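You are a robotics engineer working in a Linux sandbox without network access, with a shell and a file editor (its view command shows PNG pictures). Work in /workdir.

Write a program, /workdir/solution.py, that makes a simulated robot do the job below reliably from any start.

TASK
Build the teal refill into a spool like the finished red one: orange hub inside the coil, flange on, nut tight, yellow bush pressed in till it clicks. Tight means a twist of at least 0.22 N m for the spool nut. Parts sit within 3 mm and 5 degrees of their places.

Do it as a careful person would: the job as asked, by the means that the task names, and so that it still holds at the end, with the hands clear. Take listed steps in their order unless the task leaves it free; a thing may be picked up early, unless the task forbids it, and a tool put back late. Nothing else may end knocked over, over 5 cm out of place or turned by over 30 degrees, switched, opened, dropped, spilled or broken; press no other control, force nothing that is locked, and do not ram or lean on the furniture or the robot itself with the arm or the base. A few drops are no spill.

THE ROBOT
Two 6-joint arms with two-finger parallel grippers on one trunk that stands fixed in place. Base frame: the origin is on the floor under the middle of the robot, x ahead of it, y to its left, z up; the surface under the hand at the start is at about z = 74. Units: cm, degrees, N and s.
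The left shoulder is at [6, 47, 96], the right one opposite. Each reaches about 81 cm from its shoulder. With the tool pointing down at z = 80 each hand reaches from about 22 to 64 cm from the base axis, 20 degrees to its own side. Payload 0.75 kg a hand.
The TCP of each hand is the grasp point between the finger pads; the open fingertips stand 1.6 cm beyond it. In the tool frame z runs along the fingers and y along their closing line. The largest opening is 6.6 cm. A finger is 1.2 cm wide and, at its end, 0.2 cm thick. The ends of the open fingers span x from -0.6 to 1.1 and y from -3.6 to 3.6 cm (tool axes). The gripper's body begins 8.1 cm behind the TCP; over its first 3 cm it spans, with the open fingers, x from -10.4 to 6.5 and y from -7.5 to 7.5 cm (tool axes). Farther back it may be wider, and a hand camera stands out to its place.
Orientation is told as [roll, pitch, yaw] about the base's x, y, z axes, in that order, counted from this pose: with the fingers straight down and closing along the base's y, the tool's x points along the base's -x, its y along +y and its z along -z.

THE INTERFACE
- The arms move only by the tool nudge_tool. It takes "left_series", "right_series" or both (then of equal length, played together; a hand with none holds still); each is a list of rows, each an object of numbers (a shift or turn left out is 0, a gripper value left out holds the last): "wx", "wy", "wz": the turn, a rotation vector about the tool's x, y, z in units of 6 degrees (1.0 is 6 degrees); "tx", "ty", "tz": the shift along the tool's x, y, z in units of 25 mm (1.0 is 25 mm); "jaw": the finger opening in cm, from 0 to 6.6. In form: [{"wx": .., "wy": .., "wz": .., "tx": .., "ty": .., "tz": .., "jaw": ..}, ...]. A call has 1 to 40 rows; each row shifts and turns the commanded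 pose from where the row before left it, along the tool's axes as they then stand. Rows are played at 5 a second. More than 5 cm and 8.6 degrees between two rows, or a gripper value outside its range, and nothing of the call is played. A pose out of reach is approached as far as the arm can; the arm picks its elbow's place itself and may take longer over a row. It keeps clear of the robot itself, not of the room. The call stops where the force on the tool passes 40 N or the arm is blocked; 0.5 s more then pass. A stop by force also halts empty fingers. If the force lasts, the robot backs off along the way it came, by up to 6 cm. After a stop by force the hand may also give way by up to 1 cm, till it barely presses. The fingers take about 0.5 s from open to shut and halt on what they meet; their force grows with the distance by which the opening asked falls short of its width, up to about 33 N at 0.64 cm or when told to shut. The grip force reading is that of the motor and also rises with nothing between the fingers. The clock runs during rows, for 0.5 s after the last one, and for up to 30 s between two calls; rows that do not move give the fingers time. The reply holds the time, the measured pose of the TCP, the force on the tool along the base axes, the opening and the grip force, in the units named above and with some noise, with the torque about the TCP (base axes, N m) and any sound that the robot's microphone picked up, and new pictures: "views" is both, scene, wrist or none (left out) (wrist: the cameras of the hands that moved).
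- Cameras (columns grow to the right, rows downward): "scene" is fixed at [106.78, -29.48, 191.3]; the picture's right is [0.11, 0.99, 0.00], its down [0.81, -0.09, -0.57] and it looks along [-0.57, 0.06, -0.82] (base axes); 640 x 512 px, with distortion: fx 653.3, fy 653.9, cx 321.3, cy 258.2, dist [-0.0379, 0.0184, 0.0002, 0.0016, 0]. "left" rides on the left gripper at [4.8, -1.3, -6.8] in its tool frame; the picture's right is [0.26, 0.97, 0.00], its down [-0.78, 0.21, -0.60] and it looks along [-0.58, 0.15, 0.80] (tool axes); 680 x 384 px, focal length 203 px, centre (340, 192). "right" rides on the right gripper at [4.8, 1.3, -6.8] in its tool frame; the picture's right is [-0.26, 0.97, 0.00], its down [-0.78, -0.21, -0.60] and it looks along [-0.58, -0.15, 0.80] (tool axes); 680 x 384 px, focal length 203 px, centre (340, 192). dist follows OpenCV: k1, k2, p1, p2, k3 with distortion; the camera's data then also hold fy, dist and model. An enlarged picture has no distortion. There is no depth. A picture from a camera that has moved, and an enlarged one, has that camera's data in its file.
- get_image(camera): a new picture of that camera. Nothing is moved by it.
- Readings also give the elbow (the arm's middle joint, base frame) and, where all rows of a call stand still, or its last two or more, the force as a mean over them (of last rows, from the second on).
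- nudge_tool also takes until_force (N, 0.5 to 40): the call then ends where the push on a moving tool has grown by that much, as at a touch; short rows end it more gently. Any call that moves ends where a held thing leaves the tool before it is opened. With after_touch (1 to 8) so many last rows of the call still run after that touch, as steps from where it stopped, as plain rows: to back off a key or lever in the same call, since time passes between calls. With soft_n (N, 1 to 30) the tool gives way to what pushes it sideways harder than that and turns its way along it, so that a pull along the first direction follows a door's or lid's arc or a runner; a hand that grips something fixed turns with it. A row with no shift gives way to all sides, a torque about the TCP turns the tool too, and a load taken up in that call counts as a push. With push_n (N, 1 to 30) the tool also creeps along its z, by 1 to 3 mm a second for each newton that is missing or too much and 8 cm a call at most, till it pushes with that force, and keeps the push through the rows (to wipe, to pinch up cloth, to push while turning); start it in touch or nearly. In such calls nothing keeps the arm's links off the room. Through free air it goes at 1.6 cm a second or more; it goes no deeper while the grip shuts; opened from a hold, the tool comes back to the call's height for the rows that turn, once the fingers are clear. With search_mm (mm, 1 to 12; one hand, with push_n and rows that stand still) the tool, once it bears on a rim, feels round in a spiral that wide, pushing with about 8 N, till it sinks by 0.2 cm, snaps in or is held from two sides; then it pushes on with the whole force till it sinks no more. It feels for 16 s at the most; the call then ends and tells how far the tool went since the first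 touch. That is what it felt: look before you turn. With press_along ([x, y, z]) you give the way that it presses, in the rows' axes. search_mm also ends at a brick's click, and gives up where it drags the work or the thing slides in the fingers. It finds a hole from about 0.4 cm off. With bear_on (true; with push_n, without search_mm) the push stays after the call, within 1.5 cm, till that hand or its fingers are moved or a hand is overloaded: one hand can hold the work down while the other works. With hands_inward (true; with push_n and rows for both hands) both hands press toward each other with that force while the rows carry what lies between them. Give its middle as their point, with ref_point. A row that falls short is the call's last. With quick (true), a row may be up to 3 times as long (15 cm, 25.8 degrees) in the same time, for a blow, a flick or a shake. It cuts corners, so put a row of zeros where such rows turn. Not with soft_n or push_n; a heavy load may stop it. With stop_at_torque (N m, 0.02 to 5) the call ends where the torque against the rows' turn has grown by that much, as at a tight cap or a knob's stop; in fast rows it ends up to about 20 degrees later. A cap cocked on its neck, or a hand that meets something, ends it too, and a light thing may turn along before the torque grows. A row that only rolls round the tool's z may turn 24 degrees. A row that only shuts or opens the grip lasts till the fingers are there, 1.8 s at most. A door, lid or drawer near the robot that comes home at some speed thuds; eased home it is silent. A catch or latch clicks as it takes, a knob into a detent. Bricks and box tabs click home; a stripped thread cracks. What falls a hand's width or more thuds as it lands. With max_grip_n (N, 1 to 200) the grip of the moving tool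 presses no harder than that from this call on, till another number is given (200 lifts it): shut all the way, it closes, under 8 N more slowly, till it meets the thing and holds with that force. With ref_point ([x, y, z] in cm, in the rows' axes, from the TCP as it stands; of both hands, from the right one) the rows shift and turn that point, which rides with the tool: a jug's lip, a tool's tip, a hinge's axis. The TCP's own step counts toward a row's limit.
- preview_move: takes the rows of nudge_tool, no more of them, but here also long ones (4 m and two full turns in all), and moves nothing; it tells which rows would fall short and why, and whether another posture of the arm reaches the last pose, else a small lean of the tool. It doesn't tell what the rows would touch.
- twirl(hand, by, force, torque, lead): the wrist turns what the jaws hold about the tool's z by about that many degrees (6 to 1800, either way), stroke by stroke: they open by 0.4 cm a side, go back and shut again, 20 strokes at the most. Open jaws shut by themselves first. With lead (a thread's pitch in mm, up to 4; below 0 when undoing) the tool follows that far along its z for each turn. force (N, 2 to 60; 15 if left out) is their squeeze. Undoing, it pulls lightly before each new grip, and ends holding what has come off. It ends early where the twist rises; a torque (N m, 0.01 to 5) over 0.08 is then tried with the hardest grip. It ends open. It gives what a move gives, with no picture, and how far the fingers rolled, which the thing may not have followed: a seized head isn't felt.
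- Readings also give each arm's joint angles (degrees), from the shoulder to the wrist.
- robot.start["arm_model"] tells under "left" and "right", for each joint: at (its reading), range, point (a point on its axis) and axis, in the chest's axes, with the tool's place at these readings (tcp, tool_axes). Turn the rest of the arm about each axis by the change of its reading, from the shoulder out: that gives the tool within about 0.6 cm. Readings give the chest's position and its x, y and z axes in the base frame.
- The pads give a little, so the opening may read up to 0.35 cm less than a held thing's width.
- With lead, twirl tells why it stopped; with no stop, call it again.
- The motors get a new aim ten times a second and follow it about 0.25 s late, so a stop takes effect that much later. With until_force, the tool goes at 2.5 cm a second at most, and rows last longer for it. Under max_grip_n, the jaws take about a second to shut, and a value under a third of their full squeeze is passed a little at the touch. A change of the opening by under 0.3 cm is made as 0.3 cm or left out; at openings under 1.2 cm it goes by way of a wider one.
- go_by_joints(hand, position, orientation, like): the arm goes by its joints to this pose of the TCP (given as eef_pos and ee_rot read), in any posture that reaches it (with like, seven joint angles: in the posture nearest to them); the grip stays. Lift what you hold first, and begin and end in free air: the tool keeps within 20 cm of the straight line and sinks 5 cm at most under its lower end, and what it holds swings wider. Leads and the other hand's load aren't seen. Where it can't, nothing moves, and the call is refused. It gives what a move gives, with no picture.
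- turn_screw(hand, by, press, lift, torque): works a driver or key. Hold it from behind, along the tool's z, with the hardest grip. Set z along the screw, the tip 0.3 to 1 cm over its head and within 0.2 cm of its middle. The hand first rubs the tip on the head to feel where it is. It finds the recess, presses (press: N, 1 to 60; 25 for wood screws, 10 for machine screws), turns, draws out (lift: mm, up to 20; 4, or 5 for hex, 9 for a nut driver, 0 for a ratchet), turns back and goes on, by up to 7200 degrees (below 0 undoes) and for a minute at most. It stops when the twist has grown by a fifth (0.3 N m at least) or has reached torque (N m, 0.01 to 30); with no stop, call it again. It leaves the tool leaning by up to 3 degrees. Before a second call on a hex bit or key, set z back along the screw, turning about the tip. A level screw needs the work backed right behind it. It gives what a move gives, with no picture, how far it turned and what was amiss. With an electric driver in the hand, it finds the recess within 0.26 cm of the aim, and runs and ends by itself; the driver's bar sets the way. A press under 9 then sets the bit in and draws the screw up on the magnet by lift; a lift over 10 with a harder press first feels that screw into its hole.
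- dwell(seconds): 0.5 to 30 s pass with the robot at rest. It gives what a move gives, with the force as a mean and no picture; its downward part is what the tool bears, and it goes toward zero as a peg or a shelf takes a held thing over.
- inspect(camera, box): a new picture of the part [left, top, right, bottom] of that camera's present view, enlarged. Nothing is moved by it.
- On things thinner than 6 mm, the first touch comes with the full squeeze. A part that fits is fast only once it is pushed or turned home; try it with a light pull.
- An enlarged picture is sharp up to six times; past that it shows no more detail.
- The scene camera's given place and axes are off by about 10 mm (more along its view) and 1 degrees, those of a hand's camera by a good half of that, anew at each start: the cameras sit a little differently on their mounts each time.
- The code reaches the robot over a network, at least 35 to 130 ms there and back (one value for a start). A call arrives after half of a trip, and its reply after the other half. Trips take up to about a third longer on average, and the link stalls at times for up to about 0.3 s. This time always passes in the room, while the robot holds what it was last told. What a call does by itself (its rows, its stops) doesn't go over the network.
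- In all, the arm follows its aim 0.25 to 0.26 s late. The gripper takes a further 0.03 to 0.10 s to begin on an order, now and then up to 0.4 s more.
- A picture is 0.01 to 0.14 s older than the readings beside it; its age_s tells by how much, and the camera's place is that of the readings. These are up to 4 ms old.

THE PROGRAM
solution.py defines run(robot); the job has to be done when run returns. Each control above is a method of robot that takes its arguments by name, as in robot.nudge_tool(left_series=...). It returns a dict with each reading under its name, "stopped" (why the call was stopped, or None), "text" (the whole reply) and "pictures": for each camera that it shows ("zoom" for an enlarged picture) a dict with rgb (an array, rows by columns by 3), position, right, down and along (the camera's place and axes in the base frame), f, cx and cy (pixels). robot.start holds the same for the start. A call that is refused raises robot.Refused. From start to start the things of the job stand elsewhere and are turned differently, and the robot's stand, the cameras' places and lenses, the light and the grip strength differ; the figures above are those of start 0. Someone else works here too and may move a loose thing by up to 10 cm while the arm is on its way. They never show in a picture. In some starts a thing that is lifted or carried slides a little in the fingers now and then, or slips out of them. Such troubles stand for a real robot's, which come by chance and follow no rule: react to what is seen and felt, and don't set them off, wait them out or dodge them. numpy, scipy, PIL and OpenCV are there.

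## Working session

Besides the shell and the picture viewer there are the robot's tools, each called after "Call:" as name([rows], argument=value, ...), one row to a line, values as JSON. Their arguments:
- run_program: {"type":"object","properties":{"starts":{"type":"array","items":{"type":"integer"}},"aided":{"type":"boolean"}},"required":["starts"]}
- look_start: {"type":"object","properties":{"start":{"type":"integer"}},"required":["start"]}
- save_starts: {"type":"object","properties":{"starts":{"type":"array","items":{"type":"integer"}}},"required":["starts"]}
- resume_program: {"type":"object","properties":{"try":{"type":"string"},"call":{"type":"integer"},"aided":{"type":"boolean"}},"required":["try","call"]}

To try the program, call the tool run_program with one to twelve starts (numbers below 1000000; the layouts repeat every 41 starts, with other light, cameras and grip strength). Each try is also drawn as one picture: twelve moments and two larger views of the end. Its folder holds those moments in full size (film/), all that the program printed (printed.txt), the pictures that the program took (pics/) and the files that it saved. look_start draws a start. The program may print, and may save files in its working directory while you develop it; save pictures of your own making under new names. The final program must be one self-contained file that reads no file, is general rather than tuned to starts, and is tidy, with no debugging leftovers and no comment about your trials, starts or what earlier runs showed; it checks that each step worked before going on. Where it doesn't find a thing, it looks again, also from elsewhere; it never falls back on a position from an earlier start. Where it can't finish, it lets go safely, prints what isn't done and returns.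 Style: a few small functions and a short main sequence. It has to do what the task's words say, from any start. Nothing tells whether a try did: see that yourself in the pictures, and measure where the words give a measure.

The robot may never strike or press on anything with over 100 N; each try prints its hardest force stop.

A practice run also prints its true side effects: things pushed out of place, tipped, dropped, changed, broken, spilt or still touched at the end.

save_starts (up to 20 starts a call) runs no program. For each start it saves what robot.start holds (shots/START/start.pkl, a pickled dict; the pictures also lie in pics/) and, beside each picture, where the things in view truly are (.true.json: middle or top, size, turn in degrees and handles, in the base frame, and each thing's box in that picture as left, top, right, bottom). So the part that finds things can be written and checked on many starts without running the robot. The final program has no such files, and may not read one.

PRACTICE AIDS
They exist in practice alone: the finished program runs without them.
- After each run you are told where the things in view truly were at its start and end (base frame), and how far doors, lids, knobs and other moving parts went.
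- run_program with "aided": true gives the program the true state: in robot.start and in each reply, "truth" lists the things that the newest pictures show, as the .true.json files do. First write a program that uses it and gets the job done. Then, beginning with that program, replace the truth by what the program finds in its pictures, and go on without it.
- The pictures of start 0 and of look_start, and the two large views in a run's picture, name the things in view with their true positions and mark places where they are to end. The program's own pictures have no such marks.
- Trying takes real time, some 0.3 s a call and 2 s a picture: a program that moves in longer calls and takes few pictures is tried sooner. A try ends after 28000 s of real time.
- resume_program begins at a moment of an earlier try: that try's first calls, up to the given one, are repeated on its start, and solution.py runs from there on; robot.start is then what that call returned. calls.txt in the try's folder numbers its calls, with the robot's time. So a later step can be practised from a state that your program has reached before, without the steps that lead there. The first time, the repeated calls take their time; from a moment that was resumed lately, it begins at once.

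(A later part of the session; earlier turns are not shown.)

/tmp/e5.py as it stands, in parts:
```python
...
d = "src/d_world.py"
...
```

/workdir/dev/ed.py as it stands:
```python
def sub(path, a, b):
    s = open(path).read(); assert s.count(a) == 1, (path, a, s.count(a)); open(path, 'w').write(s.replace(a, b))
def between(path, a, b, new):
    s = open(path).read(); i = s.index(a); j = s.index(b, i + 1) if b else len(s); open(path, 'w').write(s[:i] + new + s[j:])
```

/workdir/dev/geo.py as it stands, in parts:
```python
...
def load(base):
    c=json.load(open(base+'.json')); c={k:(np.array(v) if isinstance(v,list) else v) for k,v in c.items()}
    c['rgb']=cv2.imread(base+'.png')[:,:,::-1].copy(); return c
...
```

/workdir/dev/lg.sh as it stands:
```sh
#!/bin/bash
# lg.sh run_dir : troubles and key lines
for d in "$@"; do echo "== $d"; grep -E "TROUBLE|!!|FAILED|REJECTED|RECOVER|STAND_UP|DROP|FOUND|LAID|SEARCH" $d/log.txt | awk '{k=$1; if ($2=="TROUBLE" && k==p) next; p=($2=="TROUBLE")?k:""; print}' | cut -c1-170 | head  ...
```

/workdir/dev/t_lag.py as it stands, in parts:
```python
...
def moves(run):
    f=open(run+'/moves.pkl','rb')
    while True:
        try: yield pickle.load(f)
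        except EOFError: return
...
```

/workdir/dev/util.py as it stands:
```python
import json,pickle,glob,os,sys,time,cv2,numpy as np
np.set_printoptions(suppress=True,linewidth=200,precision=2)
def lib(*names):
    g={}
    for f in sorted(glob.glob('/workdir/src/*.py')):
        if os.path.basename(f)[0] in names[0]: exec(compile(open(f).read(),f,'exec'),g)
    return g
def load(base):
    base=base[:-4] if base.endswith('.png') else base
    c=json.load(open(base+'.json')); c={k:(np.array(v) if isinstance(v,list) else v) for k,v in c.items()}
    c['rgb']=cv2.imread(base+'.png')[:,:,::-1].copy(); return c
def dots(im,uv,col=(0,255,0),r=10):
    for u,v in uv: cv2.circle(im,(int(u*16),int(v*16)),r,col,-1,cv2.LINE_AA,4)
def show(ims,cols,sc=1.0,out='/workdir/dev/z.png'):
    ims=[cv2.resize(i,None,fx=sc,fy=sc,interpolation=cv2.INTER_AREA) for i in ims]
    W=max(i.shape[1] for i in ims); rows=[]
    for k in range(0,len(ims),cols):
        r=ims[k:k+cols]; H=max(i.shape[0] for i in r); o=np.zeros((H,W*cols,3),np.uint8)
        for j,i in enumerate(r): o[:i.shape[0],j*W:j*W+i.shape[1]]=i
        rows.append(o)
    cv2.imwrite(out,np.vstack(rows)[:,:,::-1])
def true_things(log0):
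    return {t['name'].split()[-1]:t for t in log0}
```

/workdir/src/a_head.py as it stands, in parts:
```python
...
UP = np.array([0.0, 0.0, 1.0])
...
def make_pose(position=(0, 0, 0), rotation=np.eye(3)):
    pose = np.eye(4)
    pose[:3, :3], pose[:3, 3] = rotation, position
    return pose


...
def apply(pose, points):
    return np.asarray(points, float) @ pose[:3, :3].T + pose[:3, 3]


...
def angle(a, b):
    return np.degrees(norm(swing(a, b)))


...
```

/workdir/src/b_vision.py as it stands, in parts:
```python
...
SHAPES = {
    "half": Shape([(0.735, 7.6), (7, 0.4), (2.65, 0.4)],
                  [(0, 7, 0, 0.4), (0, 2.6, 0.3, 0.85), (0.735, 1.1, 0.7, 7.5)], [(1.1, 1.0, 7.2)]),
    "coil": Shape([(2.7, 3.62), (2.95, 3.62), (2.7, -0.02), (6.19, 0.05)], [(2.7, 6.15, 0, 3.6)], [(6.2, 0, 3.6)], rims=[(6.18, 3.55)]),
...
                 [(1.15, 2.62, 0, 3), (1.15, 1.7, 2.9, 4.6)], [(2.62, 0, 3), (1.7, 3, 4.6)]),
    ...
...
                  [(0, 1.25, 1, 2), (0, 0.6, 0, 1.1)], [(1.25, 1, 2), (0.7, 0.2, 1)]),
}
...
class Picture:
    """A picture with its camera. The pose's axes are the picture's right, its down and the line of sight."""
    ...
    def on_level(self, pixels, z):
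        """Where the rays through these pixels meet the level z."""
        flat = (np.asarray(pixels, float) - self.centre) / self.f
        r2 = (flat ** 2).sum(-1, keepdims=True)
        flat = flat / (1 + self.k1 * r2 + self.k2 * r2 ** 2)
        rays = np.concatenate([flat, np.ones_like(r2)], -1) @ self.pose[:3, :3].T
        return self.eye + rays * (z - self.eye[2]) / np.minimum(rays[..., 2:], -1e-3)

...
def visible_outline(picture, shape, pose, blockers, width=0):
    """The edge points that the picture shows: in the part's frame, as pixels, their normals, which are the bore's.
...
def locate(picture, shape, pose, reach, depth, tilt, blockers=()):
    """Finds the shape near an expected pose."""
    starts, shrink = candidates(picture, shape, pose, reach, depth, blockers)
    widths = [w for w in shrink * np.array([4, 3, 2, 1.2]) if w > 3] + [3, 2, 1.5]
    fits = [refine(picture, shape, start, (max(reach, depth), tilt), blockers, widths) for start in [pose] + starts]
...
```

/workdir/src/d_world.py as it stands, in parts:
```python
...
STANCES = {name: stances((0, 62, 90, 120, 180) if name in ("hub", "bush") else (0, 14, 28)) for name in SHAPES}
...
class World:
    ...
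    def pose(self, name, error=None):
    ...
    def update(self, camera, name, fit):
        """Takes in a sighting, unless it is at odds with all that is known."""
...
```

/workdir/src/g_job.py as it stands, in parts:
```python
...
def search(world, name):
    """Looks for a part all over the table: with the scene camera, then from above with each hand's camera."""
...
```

```bash
cd /workdir; python3 - <<'EOF'
import pickle,numpy as np
f=open('runs/024_start18/moves.pkl','rb')
while True:
    try: n,fn,side,k,o=pickle.load(f)
    except EOFError: break
    if side=='right' and 535<n<566: print(n,o['right_eef_pos'],o['right_ee_rot'],o['right_joint angles'],[l[:330] for l in o['text'].split('\n') if 'reach' in l])
EOF
grep -E "^\[(34[89]|35[0-2]|38[0-3])\]" runs/024_start3/calls.log | cut -c1-150; N=0 dev/lg.sh runs/024_start3; python3 -c "
import pickle,glob
s=pickle.load(open(glob.glob('/workdir/shots/*/start.pkl')[0],'rb')); print(s['arm_model']['right']['range'])"
```

```text
536 [43.83, -66.46, 86.72] [2.8, 0.4, -29.6] [-28.5, 21.8, 0.0, 98.1, 3.2, 60.5, -0.5] []
537 [43.04, -66.93, 87.34] [1.0, -51.3, -30.0] [-28.0, 7.8, 0.0, 138.8, 1.8, -17.9, -0.5] []
539 [42.96, -66.97, 87.25] [0.8, -51.2, -30.0] [-28.0, 7.9, 0.0, 138.9, 2.4, -18.0, -1.1] []
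540 [42.94, -66.9, 90.24] [1.8, -52.1, -31.1] [-28.1, 2.4, 0.0, 138.3, 2.6, -12.7, -0.7] []
541 [41.15, -61.59, 92.17] [-2.5, -47.5, -18.7] [-22.8, -7.9, 0.0, 141.9, -19.8, -1.6, 16.9] ["right hand out of reach, approached as far as the arm can: row 5 (row 5: the arm can't take that pose from this posture; short by 1.8 cm and 3.0 degrees)"]
548 [41.05, -61.55, 92.12] [-2.6, -47.4, -18.5] [-22.8, -8.0, 0.0, 142.1, -20.4, -1.7, 17.4] []
559 [41.04, -61.57, 92.12] [-2.5, -47.5, -18.6] [-22.9, -8.0, 0.0, 142.2, -20.1, -1.8, 17.2] []
561 [41.05, -61.58, 92.13] [-2.5, -47.5, -18.7] [-22.9, -8.0, 0.0, 142.2, -19.7, -1.8, 16.8] []
562 [41.08, -61.57, 92.16] [-2.7, -47.6, -18.3] [-22.9, -8.0, 0.0, 142.2, -20.5, -2.0, 17.4] ["right hand out of reach, approached as far as the arm can: row 2 (row 2: the arm can't take that pose from this posture; short by 0.7 cm and 1.0 degrees)"]
[348] t449.6 nudge r n4 {'push_n': 22} p[39.01, -27.89, 81.52] r[-2.8, 0.4, 150.0] F[-2.3, -4.1, 23.9] T[-1.05, 0.33, 0.38] gap 4.36 gf 30.8
[349] t451.1 nudge r n4 {'push_n': 22} p[39.02, -27.9, 81.52] r[-2.8, 0.3, 146.1] F[-1.9, -3.8, 24.4] T[-1.03, 0.4, 0.38] gap 4.36 gf 30.6
[350] t452.4 nudge r n17 {'push_n': 12} p[38.71, -28.35, 81.57] r[-2.4, -0.8, 122.8] F[0.7, 1.8, -0.2] T[-0.08, 0.23, -0.07] gap 4.37 gf 31.2
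[351] t454.2 nudge r n6 {'push_n': 1} p[38.71, -28.34, 81.57] r[-2.5, -0.8, 123.0] F[0.2, 0.9, 7.2] T[-0.37, 0.76, -0.12] gap 4.37 gf 31.1
[352] t455.6 nudge r n3  p[38.64, -28.4, 81.61] r[-2.2, -0.8, 123.3] F[-0.4, 0.2, -3.6] T[0.24, -0.18, -0.1] gap 6.37 gf 0.0
[380] t494.7 nudge r n4 {'push_n': 22} p[38.6, -27.6, 81.5] r[-1.9, 0.2, 168.9] F[-2.0, -3.1, 26.6] T[-0.35, 0.26, 0.32] gap 4.41 gf 33.0
[381] t496.1 nudge r n4 {'push_n': 22} p[38.63, -27.59, 81.5] r[-2.0, 0.2, 165.0] F[-4.4, -3.5, 29.1] T[-0.35, 0.24, 0.38] gap 4.41 gf 32.9
[382] t497.1 nudge r n4 {'push_n': 22} p[38.62, -27.58, 81.5] r[-1.8, 0.3, 163.9] F[-0.2, -0.1, 0.4] T[0.04, -0.23, -0.1] gap 4.41 gf 33.1
[383] t498.6 nudge r n4 {'push_n': 22} p[39.14, -27.42, 81.53] r[-3.0, 1.1, 160.4] F[-5.9, -4.0, 31.5] T[-1.42, 0.78, -0.09] gap 4.43 gf 33.2
== runs/024_start3
  twists: | -0.01 | 0.19 | 0.23 | 0.00 0.20 0.03 0.02 0.33 0.25 0.31 0.28 0.40 0.40 -0.08 | 0.46 | 0.15 0.36 0.30 0.32 0.31 0.38 -0.09 -0.07 0.45 0.38 0.19 | -0.05 0.03 0.15 0.28 0.28 0.32 0.57 
[[-175.0, 175.0], [-104.0, 70.0], [0.0, 0.0], [2.0, 178.0], [-175.0, 175.0], [-105.0, 126.0], [-175.0, 175.0]]
```

```bash
cd /workdir; python3 - <<'EOF'
import sys; sys.path.insert(0, "dev")
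from ed import *
sub("src/b_vision.py", "[(0, 1.25, 1, 2), (0, 0.6, 0, 1.1)]", "[(0.4, 1.25, 1, 2), (0.4, 0.6, 0, 1.1)]")
EOF
cat >> dev/util.py <<'EOF'
import re
def picfile(run,call):
    run='/workdir/runs/'+run
    fs=sorted(glob.glob(run+'/pics/*.json')); calls=[l.split() for l in open(run+'/calls.txt') if re.search('inspect|get_image',l)]
    k=[int(c[0]) for c in calls].index(call); fs=[f for f in fs if not os.path.basename(f).startswith('000') and 'true' not in f]
    return fs[k][:-5]
EOF
cat > dev/t_fall.py <<'EOF'
import sys; sys.path.insert(0,'/workdir/dev')
from util import *
g=lib('abcd'); globals().update(g)
ims=[]
for run,call,name,uv in [('024_start2',199,'hub',(300,200)),('024_start2',239,'hub',None),('024_start1',592,'bush',(342,197)),('024_start1',554,'bush',None)]:
    shape=SHAPES[name]
    try: d=load(picfile(run,call))
    except ValueError: continue
    p=Picture(d); mid=p.on_level(uv or p.size/2,77.0 if name=='hub' else 75.5 if uv else 79.5)
    t=time.time(); res=[]
    for R in STANCES[name]:
        fit=locate(p,shape,make_pose(mid,R)@make_pose(-0.7*shape.height*UP),2.2,6,20)
        res.append((fit.share*fit.count,round(angle(R[:,2],UP)),round(np.degrees(np.arctan2(R[1,2],R[0,2]))),fit))
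    res.sort(key=lambda x:-x[0])
    print(run,call,'%.1fs'%(time.time()-t),[(ti,ya,float(round(ft.share,2)),ft.count,round(angle(ft.pose[:3,2],UP))) for m,ti,ya,ft in res[:4]], apply(res[0][3].pose,[0,0,shape.height/2]))
    im=d['rgb'].copy(); dots(im,visible_outline(p,shape,res[0][3].pose,[],2.5)[1],(0,255,0),14); ims.append(im[:450,:640])
show(ims,2,1.0)
EOF
python3 dev/t_fall.py
```

```text
024_start2 199 12.7s [(90, 140, 0.32, 86, 86), (120, 20, 0.32, 80, 119), (120, 40, 0.3, 84, 121), (120, 100, 0.29, 83, 114)] [ 52.44 -48.6   79.06]
024_start2 239 11.7s [(90, 140, 0.34, 98, 81), (120, 100, 0.3, 87, 119), (120, 80, 0.29, 82, 119), (62, 80, 0.29, 79, 64)] [ 51.37 -51.4   77.34]
024_start1 592 10.1s [(0, 0, 0.72, 133, 178), (62, -140, 0.52, 66, 14), (62, -120, 0.51, 66, 7), (0, 0, 0.51, 65, 12)] [ 47.17 -48.73  74.92]
024_start1 554 8.5s [(0, 0, 0.9, 189, 179), (0, 0, 0.56, 88, 2), (90, 120, 0.48, 99, 90), (90, 80, 0.43, 96, 86)] [ 45.02 -26.96  78.97]
```

View /workdir/dev/z.png

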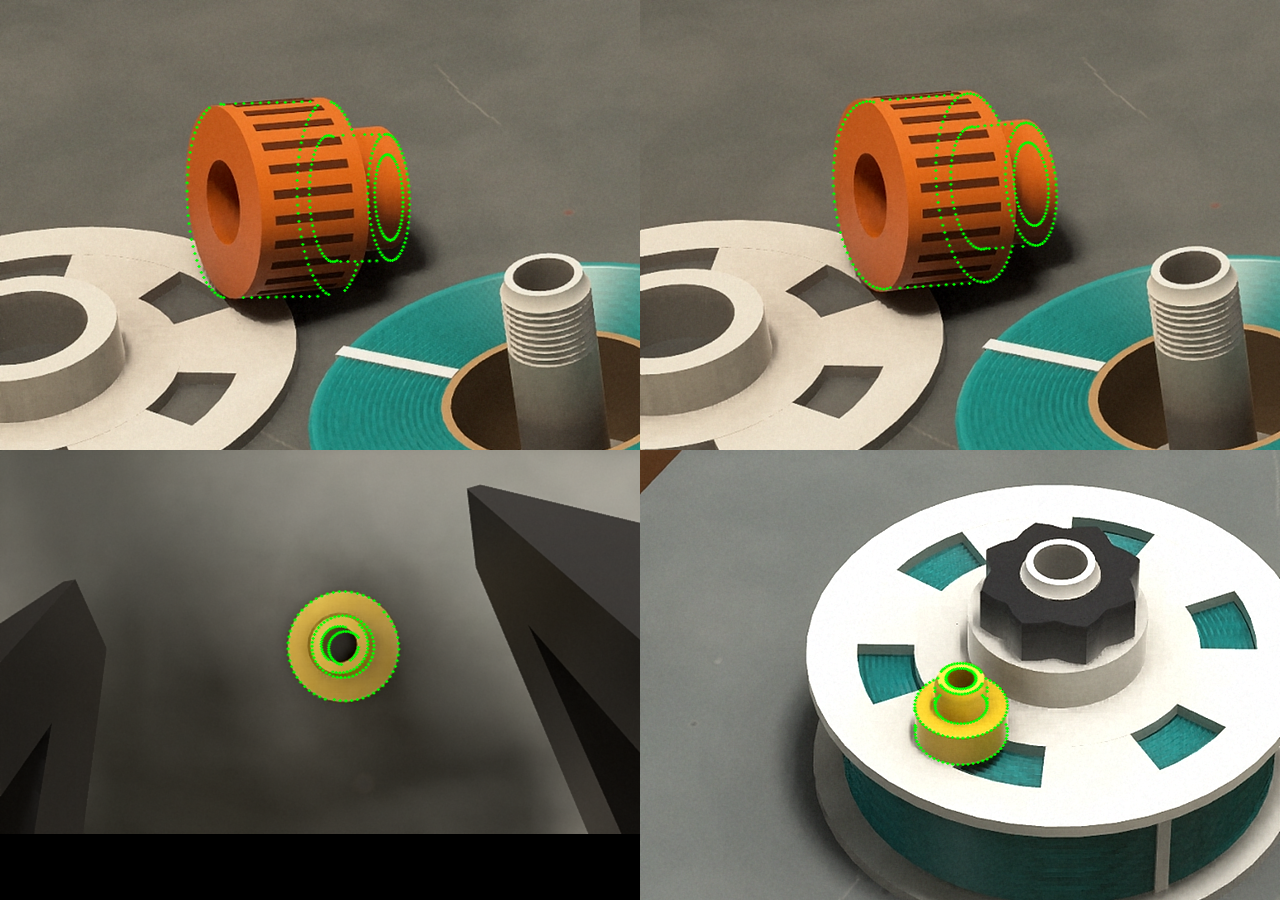

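```bash
cd /workdir && wc -l src/*.py && cat src/a_head.py src/b_vision.py
```

```text
   63 src/a_head.py
  262 src/b_vision.py
  152 src/c_arm.py
  231 src/d_world.py
   69 src/e_survey.py
  258 src/f_grip.py
  300 src/g_job.py
 1335 total
"""Builds the teal refill into a spool: coil, hub, flange, nut and bush go onto the spool half in that order.

Lengths are in cm. A pose is a 4 x 4 matrix; a part's frame has its origin in the middle of its underside.
"""
import itertools
import re

import cv2
import numpy as np
from numpy.linalg import inv, norm
from scipy.spatial.distance import cdist
from scipy.spatial.transform import Rotation

UP = np.array([0.0, 0.0, 1.0])
TOOL_DOWN = np.diag([-1.0, 1.0, -1.0])
TABLE_Z = 74.0


class Trouble(Exception):
    """A step that could not be done."""


def require(condition, what):
    if not condition:
        raise Trouble(what)


def make_pose(position=(0, 0, 0), rotation=np.eye(3)):
    pose = np.eye(4)
    pose[:3, :3], pose[:3, 3] = rotation, position
    return pose


def turn(rotvec):
    return Rotation.from_rotvec(rotvec).as_matrix()


def apply(pose, points):
    return np.asarray(points, float) @ pose[:3, :3].T + pose[:3, 3]


def unit(v):
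    return v / (norm(v, axis=-1, keepdims=True) + 1e-12)


def swing(a, b):
    """The smallest rotation vector that takes direction a to direction b."""
    axis = np.cross(unit(a), unit(b))
    return unit(axis) * np.arctan2(norm(axis), unit(a) @ unit(b))


def angle(a, b):
    return np.degrees(norm(swing(a, b)))


def difference(goal, pose):
    """The shift and the rotation vector that take pose to goal."""
    return np.r_[goal[:3, 3] - pose[:3, 3], Rotation.from_matrix(goal[:3, :3] @ pose[:3, :3].T).as_rotvec()]


def raised(pose, height):
    return make_pose(height * UP) @ pose


# ---------------------------------------------------------------- shapes

class Shape:
    """A turned part: the rings (r, z) that show as edges, the mouth of its bore first; the tubes
    (r in, r out, z0, z1) it is made of; its upright walls (r, z0, z1); the levels of its lobed outline;
    and the rims (r, z) that show only against what lies behind them."""

    def __init__(self, rings, tubes, walls=(), lobes=(), rims=()):
        self.rings, self.tubes, self.walls, self.lobes, self.rims = rings, tubes, walls, lobes, rims
        self.radius = NUT_LOBE if lobes else max(r for r, _ in rings)
        self.height = rings[0][1]
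        self.spin = 30 if lobes else 1

    def hides(self, points, eye, slack=0.04):
        """Which points (in the part's frame) the part hides from the eye."""
        hidden, ray = np.zeros(len(points), bool), eye - points
        rise = np.where(np.abs(ray[:, 2]) < 1e-6, 1e-6, ray[:, 2])
        nearest = -(points[:, :2] * ray[:, :2]).sum(1) / ((ray[:, :2] ** 2).sum(1) + 1e-9)
        for inner, outer, low, high in self.tubes:
            ends = np.sort(np.clip((np.array([[low + slack], [high - slack]]) - points[:, 2]) / rise, 0, 1), axis=0)
            at = np.vstack([ends, np.clip(nearest, *ends)])
            radii = norm(points[:, :2] + at[..., None] * ray[:, :2], axis=2)
            hidden |= (ends[1] > ends[0]) & (radii[2] < outer - slack) & (radii[:2].max(0) > inner + slack)
        return hidden

    def outline(self, eye):
        """Points and tangents of the edges that the eye sees, in the part's frame, and which are of the bore."""
        points, tangents = [], []
        for r, z in [*self.rings, *self.rims]:
            a = np.linspace(0, 2 * np.pi, int(40 + 14 * r), endpoint=False)
            if (r, z) in self.rims:
                a = a[eye[0] * np.cos(a) + eye[1] * np.sin(a) < r]
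            points.append(np.c_[r * np.cos(a), r * np.sin(a), np.full(len(a), z)])
            tangents.append(np.c_[-np.sin(a), np.cos(a), 0 * a])
        for r, low, high in self.walls:
            if np.hypot(*eye[:2]) > 1.1 * r:
                for sign in (-1, 1):
                    a = np.arctan2(eye[1], eye[0]) + sign * np.arccos(r / np.hypot(*eye[:2]))
                    z = np.linspace(low, high, int(5 + 3 * (high - low)))[1:-1]
                    points.append(np.c_[np.full((len(z), 2), [r * np.cos(a), r * np.sin(a)]), z])
                    tangents.append(np.tile(UP, (len(z), 1)))
        for z in self.lobes:
            a = np.arange(17) * np.pi / 8
            corners = np.c_[np.cos(a), np.sin(a), 0 * a] * np.resize([NUT_LOBE, NUT_VALLEY], 17)[:, None] + z * UP
            for share in (0.2, 0.35, 0.5, 0.65, 0.8):
                points.append(corners[:-1] + share * np.diff(corners, axis=0))
                tangents.append(unit(np.diff(corners, axis=0)))
        bore = np.arange(sum(map(len, points))) < len(points[0])
        points, tangents = np.vstack(points), np.vstack(tangents)
        seen = ~self.hides(points, eye)
        return points[seen], tangents[seen], bore[seen]


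class Fingers:
    """The two fingers at an opening, in the tool's frame."""

    radius, spin, lobes = 3.5, 1, ()

    def __init__(self, gap):
        self.gap = gap

    def corners(self, sign, length):
        """The finger's corners at its tip and so far behind it: inner near, inner far, outer near, outer far."""
        tip = np.array([[0.82, 0, 1.6], [-0.15, 0, 1.6], [0.82, 0.28, 1.6], [-0.15, 0.28, 1.6]])
        taper = np.array([[0.2, 0.092, -1], [-0.353, 0.092, -1], [0.197, 0.418, -1], [-0.353, 0.418, -1]])
        return (np.vstack([tip, tip + length * taper]) + [0, self.gap / 2, 0]) * [1, sign, 1]

    def outline(self, eye):
        share = np.linspace(0.1, 0.9, 18)[:, None]
        lines = [self.corners(sign, 2.0)[pair] for sign in (-1, 1) for pair in ([0, 1], [1, 5], [2, 6])]
        points = np.vstack([a + share * (b - a) for a, b in lines])
        return points, np.repeat([unit(b - a) for a, b in lines], len(share), axis=0), points[:, 2] > 1.59


NUT_LOBE, NUT_VALLEY = 2.3, 1.96
SHAPES = {
    "half": Shape([(0.735, 7.6), (7, 0.4), (2.65, 0.4)],
                  [(0, 7, 0, 0.4), (0, 2.6, 0.3, 0.85), (0.735, 1.1, 0.7, 7.5)], [(1.1, 1.0, 7.2)]),
    "coil": Shape([(2.7, 3.62), (2.95, 3.62), (2.7, -0.02), (6.19, 0.05)], [(2.7, 6.15, 0, 3.6)], [(6.2, 0, 3.6)], rims=[(6.18, 3.55)]),
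    "hub": Shape([(1.15, 4.6), (2.62, 3), (2.62, 0), (1.7, 3), (1.7, 4.6), (1.15, 0)],
                 [(1.15, 2.62, 0, 3), (1.15, 1.7, 2.9, 4.6)], [(2.62, 0, 3), (1.7, 3, 4.6)]),
    "flange": Shape([(1.75, 1.73), (7, 0.4), (2.5, 0.4), (2.5, 1.73)], [(1.75, 7, 0, 0.4), (1.75, 2.5, 0.3, 1.73)]),
    "nut": Shape([(1.125, 1.4), (1.125, 0)], [(1.125, 2.1, 0, 1.4)], lobes=(1.4, 0)),
    "bush": Shape([(0.4, 2), (1.25, 2), (1.25, 1), (0.7, 1), (0.6, 0), (0.4, 0)],
                  [(0.4, 1.25, 1, 2), (0.4, 0.6, 0, 1.1)], [(1.25, 1, 2), (0.7, 0.2, 1)]),
}


# ---------------------------------------------------------------- pictures

def without_windings(tone):
    """Paints the coil in one colour, so that its windings are not taken for edges."""
    red, green, blue = cv2.split(cv2.GaussianBlur(tone, (0, 0), 0.7))
    teal = np.clip(((np.minimum(green, blue) - red) / green - 0.06) / 0.09, 0, 1)[..., None]
    return tone + teal * (np.float32([110, 190, 185]) - tone)


class Picture:
    """A picture with its camera. The pose's axes are the picture's right, its down and the line of sight."""

    def __init__(self, data, pose=None):
        self.pose = self.pose_of(data) if pose is None else pose
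        self.rgb = np.asarray(data["rgb"])
        self.size = np.array(self.rgb.shape[1::-1])
        self.f, self.centre = data["f"], np.array([data["cx"], data["cy"]], float) - 0.5
        self.k1, self.k2 = data.get("dist", (0, 0))[:2]
        self.tone = cv2.GaussianBlur(without_windings(16 * np.sqrt(self.rgb.astype(np.float32) + 8)), (0, 0), 0.9)
        self.covered = np.zeros(self.rgb.shape[:2], np.uint8)

    @staticmethod
    def pose_of(data):
        return make_pose(data["position"],
                         Rotation.from_matrix(np.c_[data["right"], data["down"], data["along"]]).as_matrix())

    @property
    def eye(self):
        return self.pose[:3, 3]

    def project(self, points):
        local = (points - self.eye) @ self.pose[:3, :3]
        flat = local[..., :2] / np.maximum(local[..., 2:], 0.05)
        r2 = np.minimum((flat ** 2).sum(-1, keepdims=True), 1)
        return self.centre + self.f * flat * (1 + self.k1 * r2 + self.k2 * r2 ** 2)

    def on_level(self, pixels, z):
        """Where the rays through these pixels meet the level z."""
        flat = (np.asarray(pixels, float) - self.centre) / self.f
        r2 = (flat ** 2).sum(-1, keepdims=True)
        flat = flat / (1 + self.k1 * r2 + self.k2 * r2 ** 2)
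        rays = np.concatenate([flat, np.ones_like(r2)], -1) @ self.pose[:3, :3].T
        return self.eye + rays * (z - self.eye[2]) / np.minimum(rays[..., 2:], -1e-3)

    def shows(self, pixels, margin=3):
        inside = ((pixels > margin) & (pixels < self.size - 1 - margin)).all(-1)
        at = np.clip(pixels, 0, self.size - 1).astype(int)
        return inside & (self.covered[at[..., 1], at[..., 0]] == 0)

    def cover(self, corners):
        """Marks the hull of these points as not to be looked at."""
        hull = cv2.convexHull(np.clip(self.project(corners), -9000, 9000).astype(np.int32))
        cv2.fillConvexPoly(self.covered, hull, 1)

    def edges(self, pixels, normals, width):
        """Offset and strength of the best edge within width pixels along each normal."""
        steps = np.arange(-width - 1, width + 1.01, 0.5)
        across = normals[:, ::-1] * [-1, 1]
        profile = 0
        for side in (-1.5, 0, 1.5):
            at = ((pixels + side * across)[:, None] + steps[:, None] * normals[:, None]).astype(np.float32)
            profile = profile + cv2.remap(self.tone, at[..., 0], at[..., 1], cv2.INTER_LINEAR,
                                          borderMode=cv2.BORDER_REPLICATE) / 3
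        slope = norm(profile[:, 2:] - profile[:, :-2], axis=2)
        before, here, after = slope[:, :-2], slope[:, 1:-1], slope[:, 2:]
        merit = ((here >= before) & (here > after)) * np.sqrt(here) * np.exp(-(steps[2:-2] / width) ** 2)
        pick = np.arange(len(pixels)), merit.argmax(1)
        fine = 0.25 * (before - after)[pick] / np.minimum((before - 2 * here + after)[pick], -1e-6)
        return steps[2:-2][pick[1]] + np.clip(fine, -0.25, 0.25), here[pick] * (merit[pick] > 0)

    def edge_maps(self, shrink):
        """For eight directions, how much each place of the shrunken picture looks like an edge across it."""
        small = cv2.resize(self.tone, None, fx=1 / shrink, fy=1 / shrink, interpolation=cv2.INTER_AREA)
        gx, gy = cv2.Sobel(small, cv2.CV_32F, 1, 0) / 8, cv2.Sobel(small, cv2.CV_32F, 0, 1) / 8
        slopes = [norm(gx * np.cos(a) + gy * np.sin(a), axis=2) for a in np.arange(8) * np.pi / 8]
        maps = []
        for k in range(8):
            clear = np.maximum(slopes[k] - 2 * slopes[(k + 4) % 8], 0).astype(np.float32)
            maps.append(np.pad(cv2.GaussianBlur(clear / (clear + 6), (0, 0), 0.9), 1))
        return np.array(maps)


class Fit:
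    """A pose fitted to a picture: the share and number of its edge points that were found, the share of
    those at the bore, and the pose's covariance."""

    def __init__(self, pose, share=0.0, count=0, bore=0.0, covariance=None):
        self.pose, self.share, self.count, self.bore, self.covariance = pose, share, count, bore, covariance
        self.good, self.merit = share > 0.42 and count > 35, share * count * (1 + bore)


def visible_outline(picture, shape, pose, blockers, width=0):
    """The edge points that the picture shows: in the part's frame, as pixels, their normals, which are the bore's.
    Of two edges that run within width pixels of each other, the later one is left out."""
    points, tangents, bore = shape.outline(apply(inv(pose), picture.eye))
    world = apply(pose, points)
    pixels = picture.project(world)
    keep = picture.shows(pixels)
    for other, other_pose in blockers:
        keep &= ~other.hides(apply(inv(other_pose), world), apply(inv(other_pose), picture.eye), -0.03)
    along = unit(picture.project(apply(pose, points + 0.01 * tangents)) - pixels)
    normals, spacing = along[:, ::-1] * [1, -1], 0.17 * picture.f / norm(pose[:3, 3] - picture.eye)
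    apart = pixels[:, None] - pixels
    twins = (np.abs((apart * normals[:, None]).sum(2)) < width) & (np.abs((apart * along[:, None]).sum(2)) < spacing)
    twins &= (cdist(points, points) > 0.4) & keep
    keep &= ~np.tril(twins).any(1)
    return points[keep], pixels[keep], normals[keep], bore[keep]


def refine(picture, shape, pose, sigma, blockers, widths):
    """Fits the shape's edges to the picture's. sigma: how far the pose may be off (cm, degrees of tilt)."""
    expected = pose
    axes = np.kron(np.eye(2), pose[:3, :3])
    stiffness = axes / np.r_[[sigma[0]] * 3, np.radians([sigma[1], sigma[1], shape.spin])] ** 2 @ axes.T
    for width in widths:
        points, pixels, normals, bore = visible_outline(picture, shape, pose, blockers, width + 1)
        if len(points) < 12:
            return Fit(pose)
        offset, strength = picture.edges(pixels, normals, width)
        targets, trust = pixels + offset[:, None] * normals, strength ** 2 / (strength ** 2 + 16)
        for _ in range(4):
            world = apply(pose, points)
            now = picture.project(world)
            miss = ((targets - now) * normals).sum(1)
            slope = np.stack([((picture.project(world + e) - now) * normals).sum(1) for e in 1e-3 * np.eye(3)], 1) * 1e3
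            jacobian = np.c_[slope, np.cross(world - pose[:3, 3], slope)]
            weight = trust / (1 + (miss / (0.4 * width)) ** 2) ** 2
            normal = jacobian.T @ (weight[:, None] * jacobian) + stiffness
            step = np.linalg.solve(normal, jacobian.T @ (weight * miss) + stiffness @ difference(expected, pose))
            pose = make_pose(pose[:3, 3] + step[:3], turn(step[3:]) @ pose[:3, :3])
    found = (np.abs(miss) < 0.8) & (strength > 2.5)
    return Fit(pose, found.mean(), int(found.sum()), found[bore].sum() / max(bore.sum(), 8), inv(normal))


def candidates(picture, shape, pose, reach, depth, blockers, count=4):
    """The poses within reach (across the view) and depth (along it) whose edges match the picture best."""
    sight = pose[:3, 3] - picture.eye
    distance = norm(sight)
    zoom = picture.f / max(sight @ picture.pose[:3, 2], 1.0)
    shrink = max(1.0, reach * zoom / 22, min(shape.radius / 45, reach / 4) * zoom)
    maps, step = picture.edge_maps(shrink), 1.4 * shrink / zoom
    grid = np.arange(-np.ceil(reach / step), np.ceil(reach / step) + 1) * step
    first = unit(np.cross(sight, picture.pose[:3, 1]))
    across = (grid[:, None, None] * first + grid[:, None] * np.cross(unit(sight), first)).reshape(-1, 3)
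    levels = int(np.ceil(depth * shape.radius / distance / step))
    scored = []
    for spin in np.radians([0, 11.25, 22.5, 33.75] if shape.lobes else [0]):
        spun = pose @ make_pose(rotation=turn(spin * UP))
        points, _, normals, _ = visible_outline(picture, shape, spun, blockers)
        if len(points) < 12:
            continue
        thin = slice(None, None, 1 + len(points) // 160)
        bins = np.round(np.arctan2(normals[thin, 1], normals[thin, 0]) / np.pi * 8).astype(int) % 8
        for farther in np.linspace(-depth, depth, 2 * levels + 1):
            shifts = across + farther * unit(sight)
            pixels = picture.project(apply(spun, points[thin]) + shifts[:, None])
            at = np.clip((pixels + 0.5) / shrink + 1, 0, np.array(maps.shape[:0:-1]) - 1).astype(int)
            score = maps[bins, at[..., 1], at[..., 0]].mean(1)
            scored += [(score[k], make_pose(shifts[k]) @ spun) for k in np.argsort(-score)[:12]]
    best = []
    for _, candidate in sorted(scored, key=lambda entry: -entry[0]):
        if len(best) < count and all(norm(candidate[:3, 3] - other[:3, 3]) > 2 * step for other in best):
            best.append(candidate)
    return best, shrink


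def locate(picture, shape, pose, reach, depth, tilt, blockers=()):
    """Finds the shape near an expected pose."""
    starts, shrink = candidates(picture, shape, pose, reach, depth, blockers)
    widths = [w for w in shrink * np.array([4, 3, 2, 1.2]) if w > 3] + [3, 2, 1.5]
    fits = [refine(picture, shape, start, (max(reach, depth), tilt), blockers, widths) for start in [pose] + starts]
    return max(fits, key=lambda fit: fit.merit)
```

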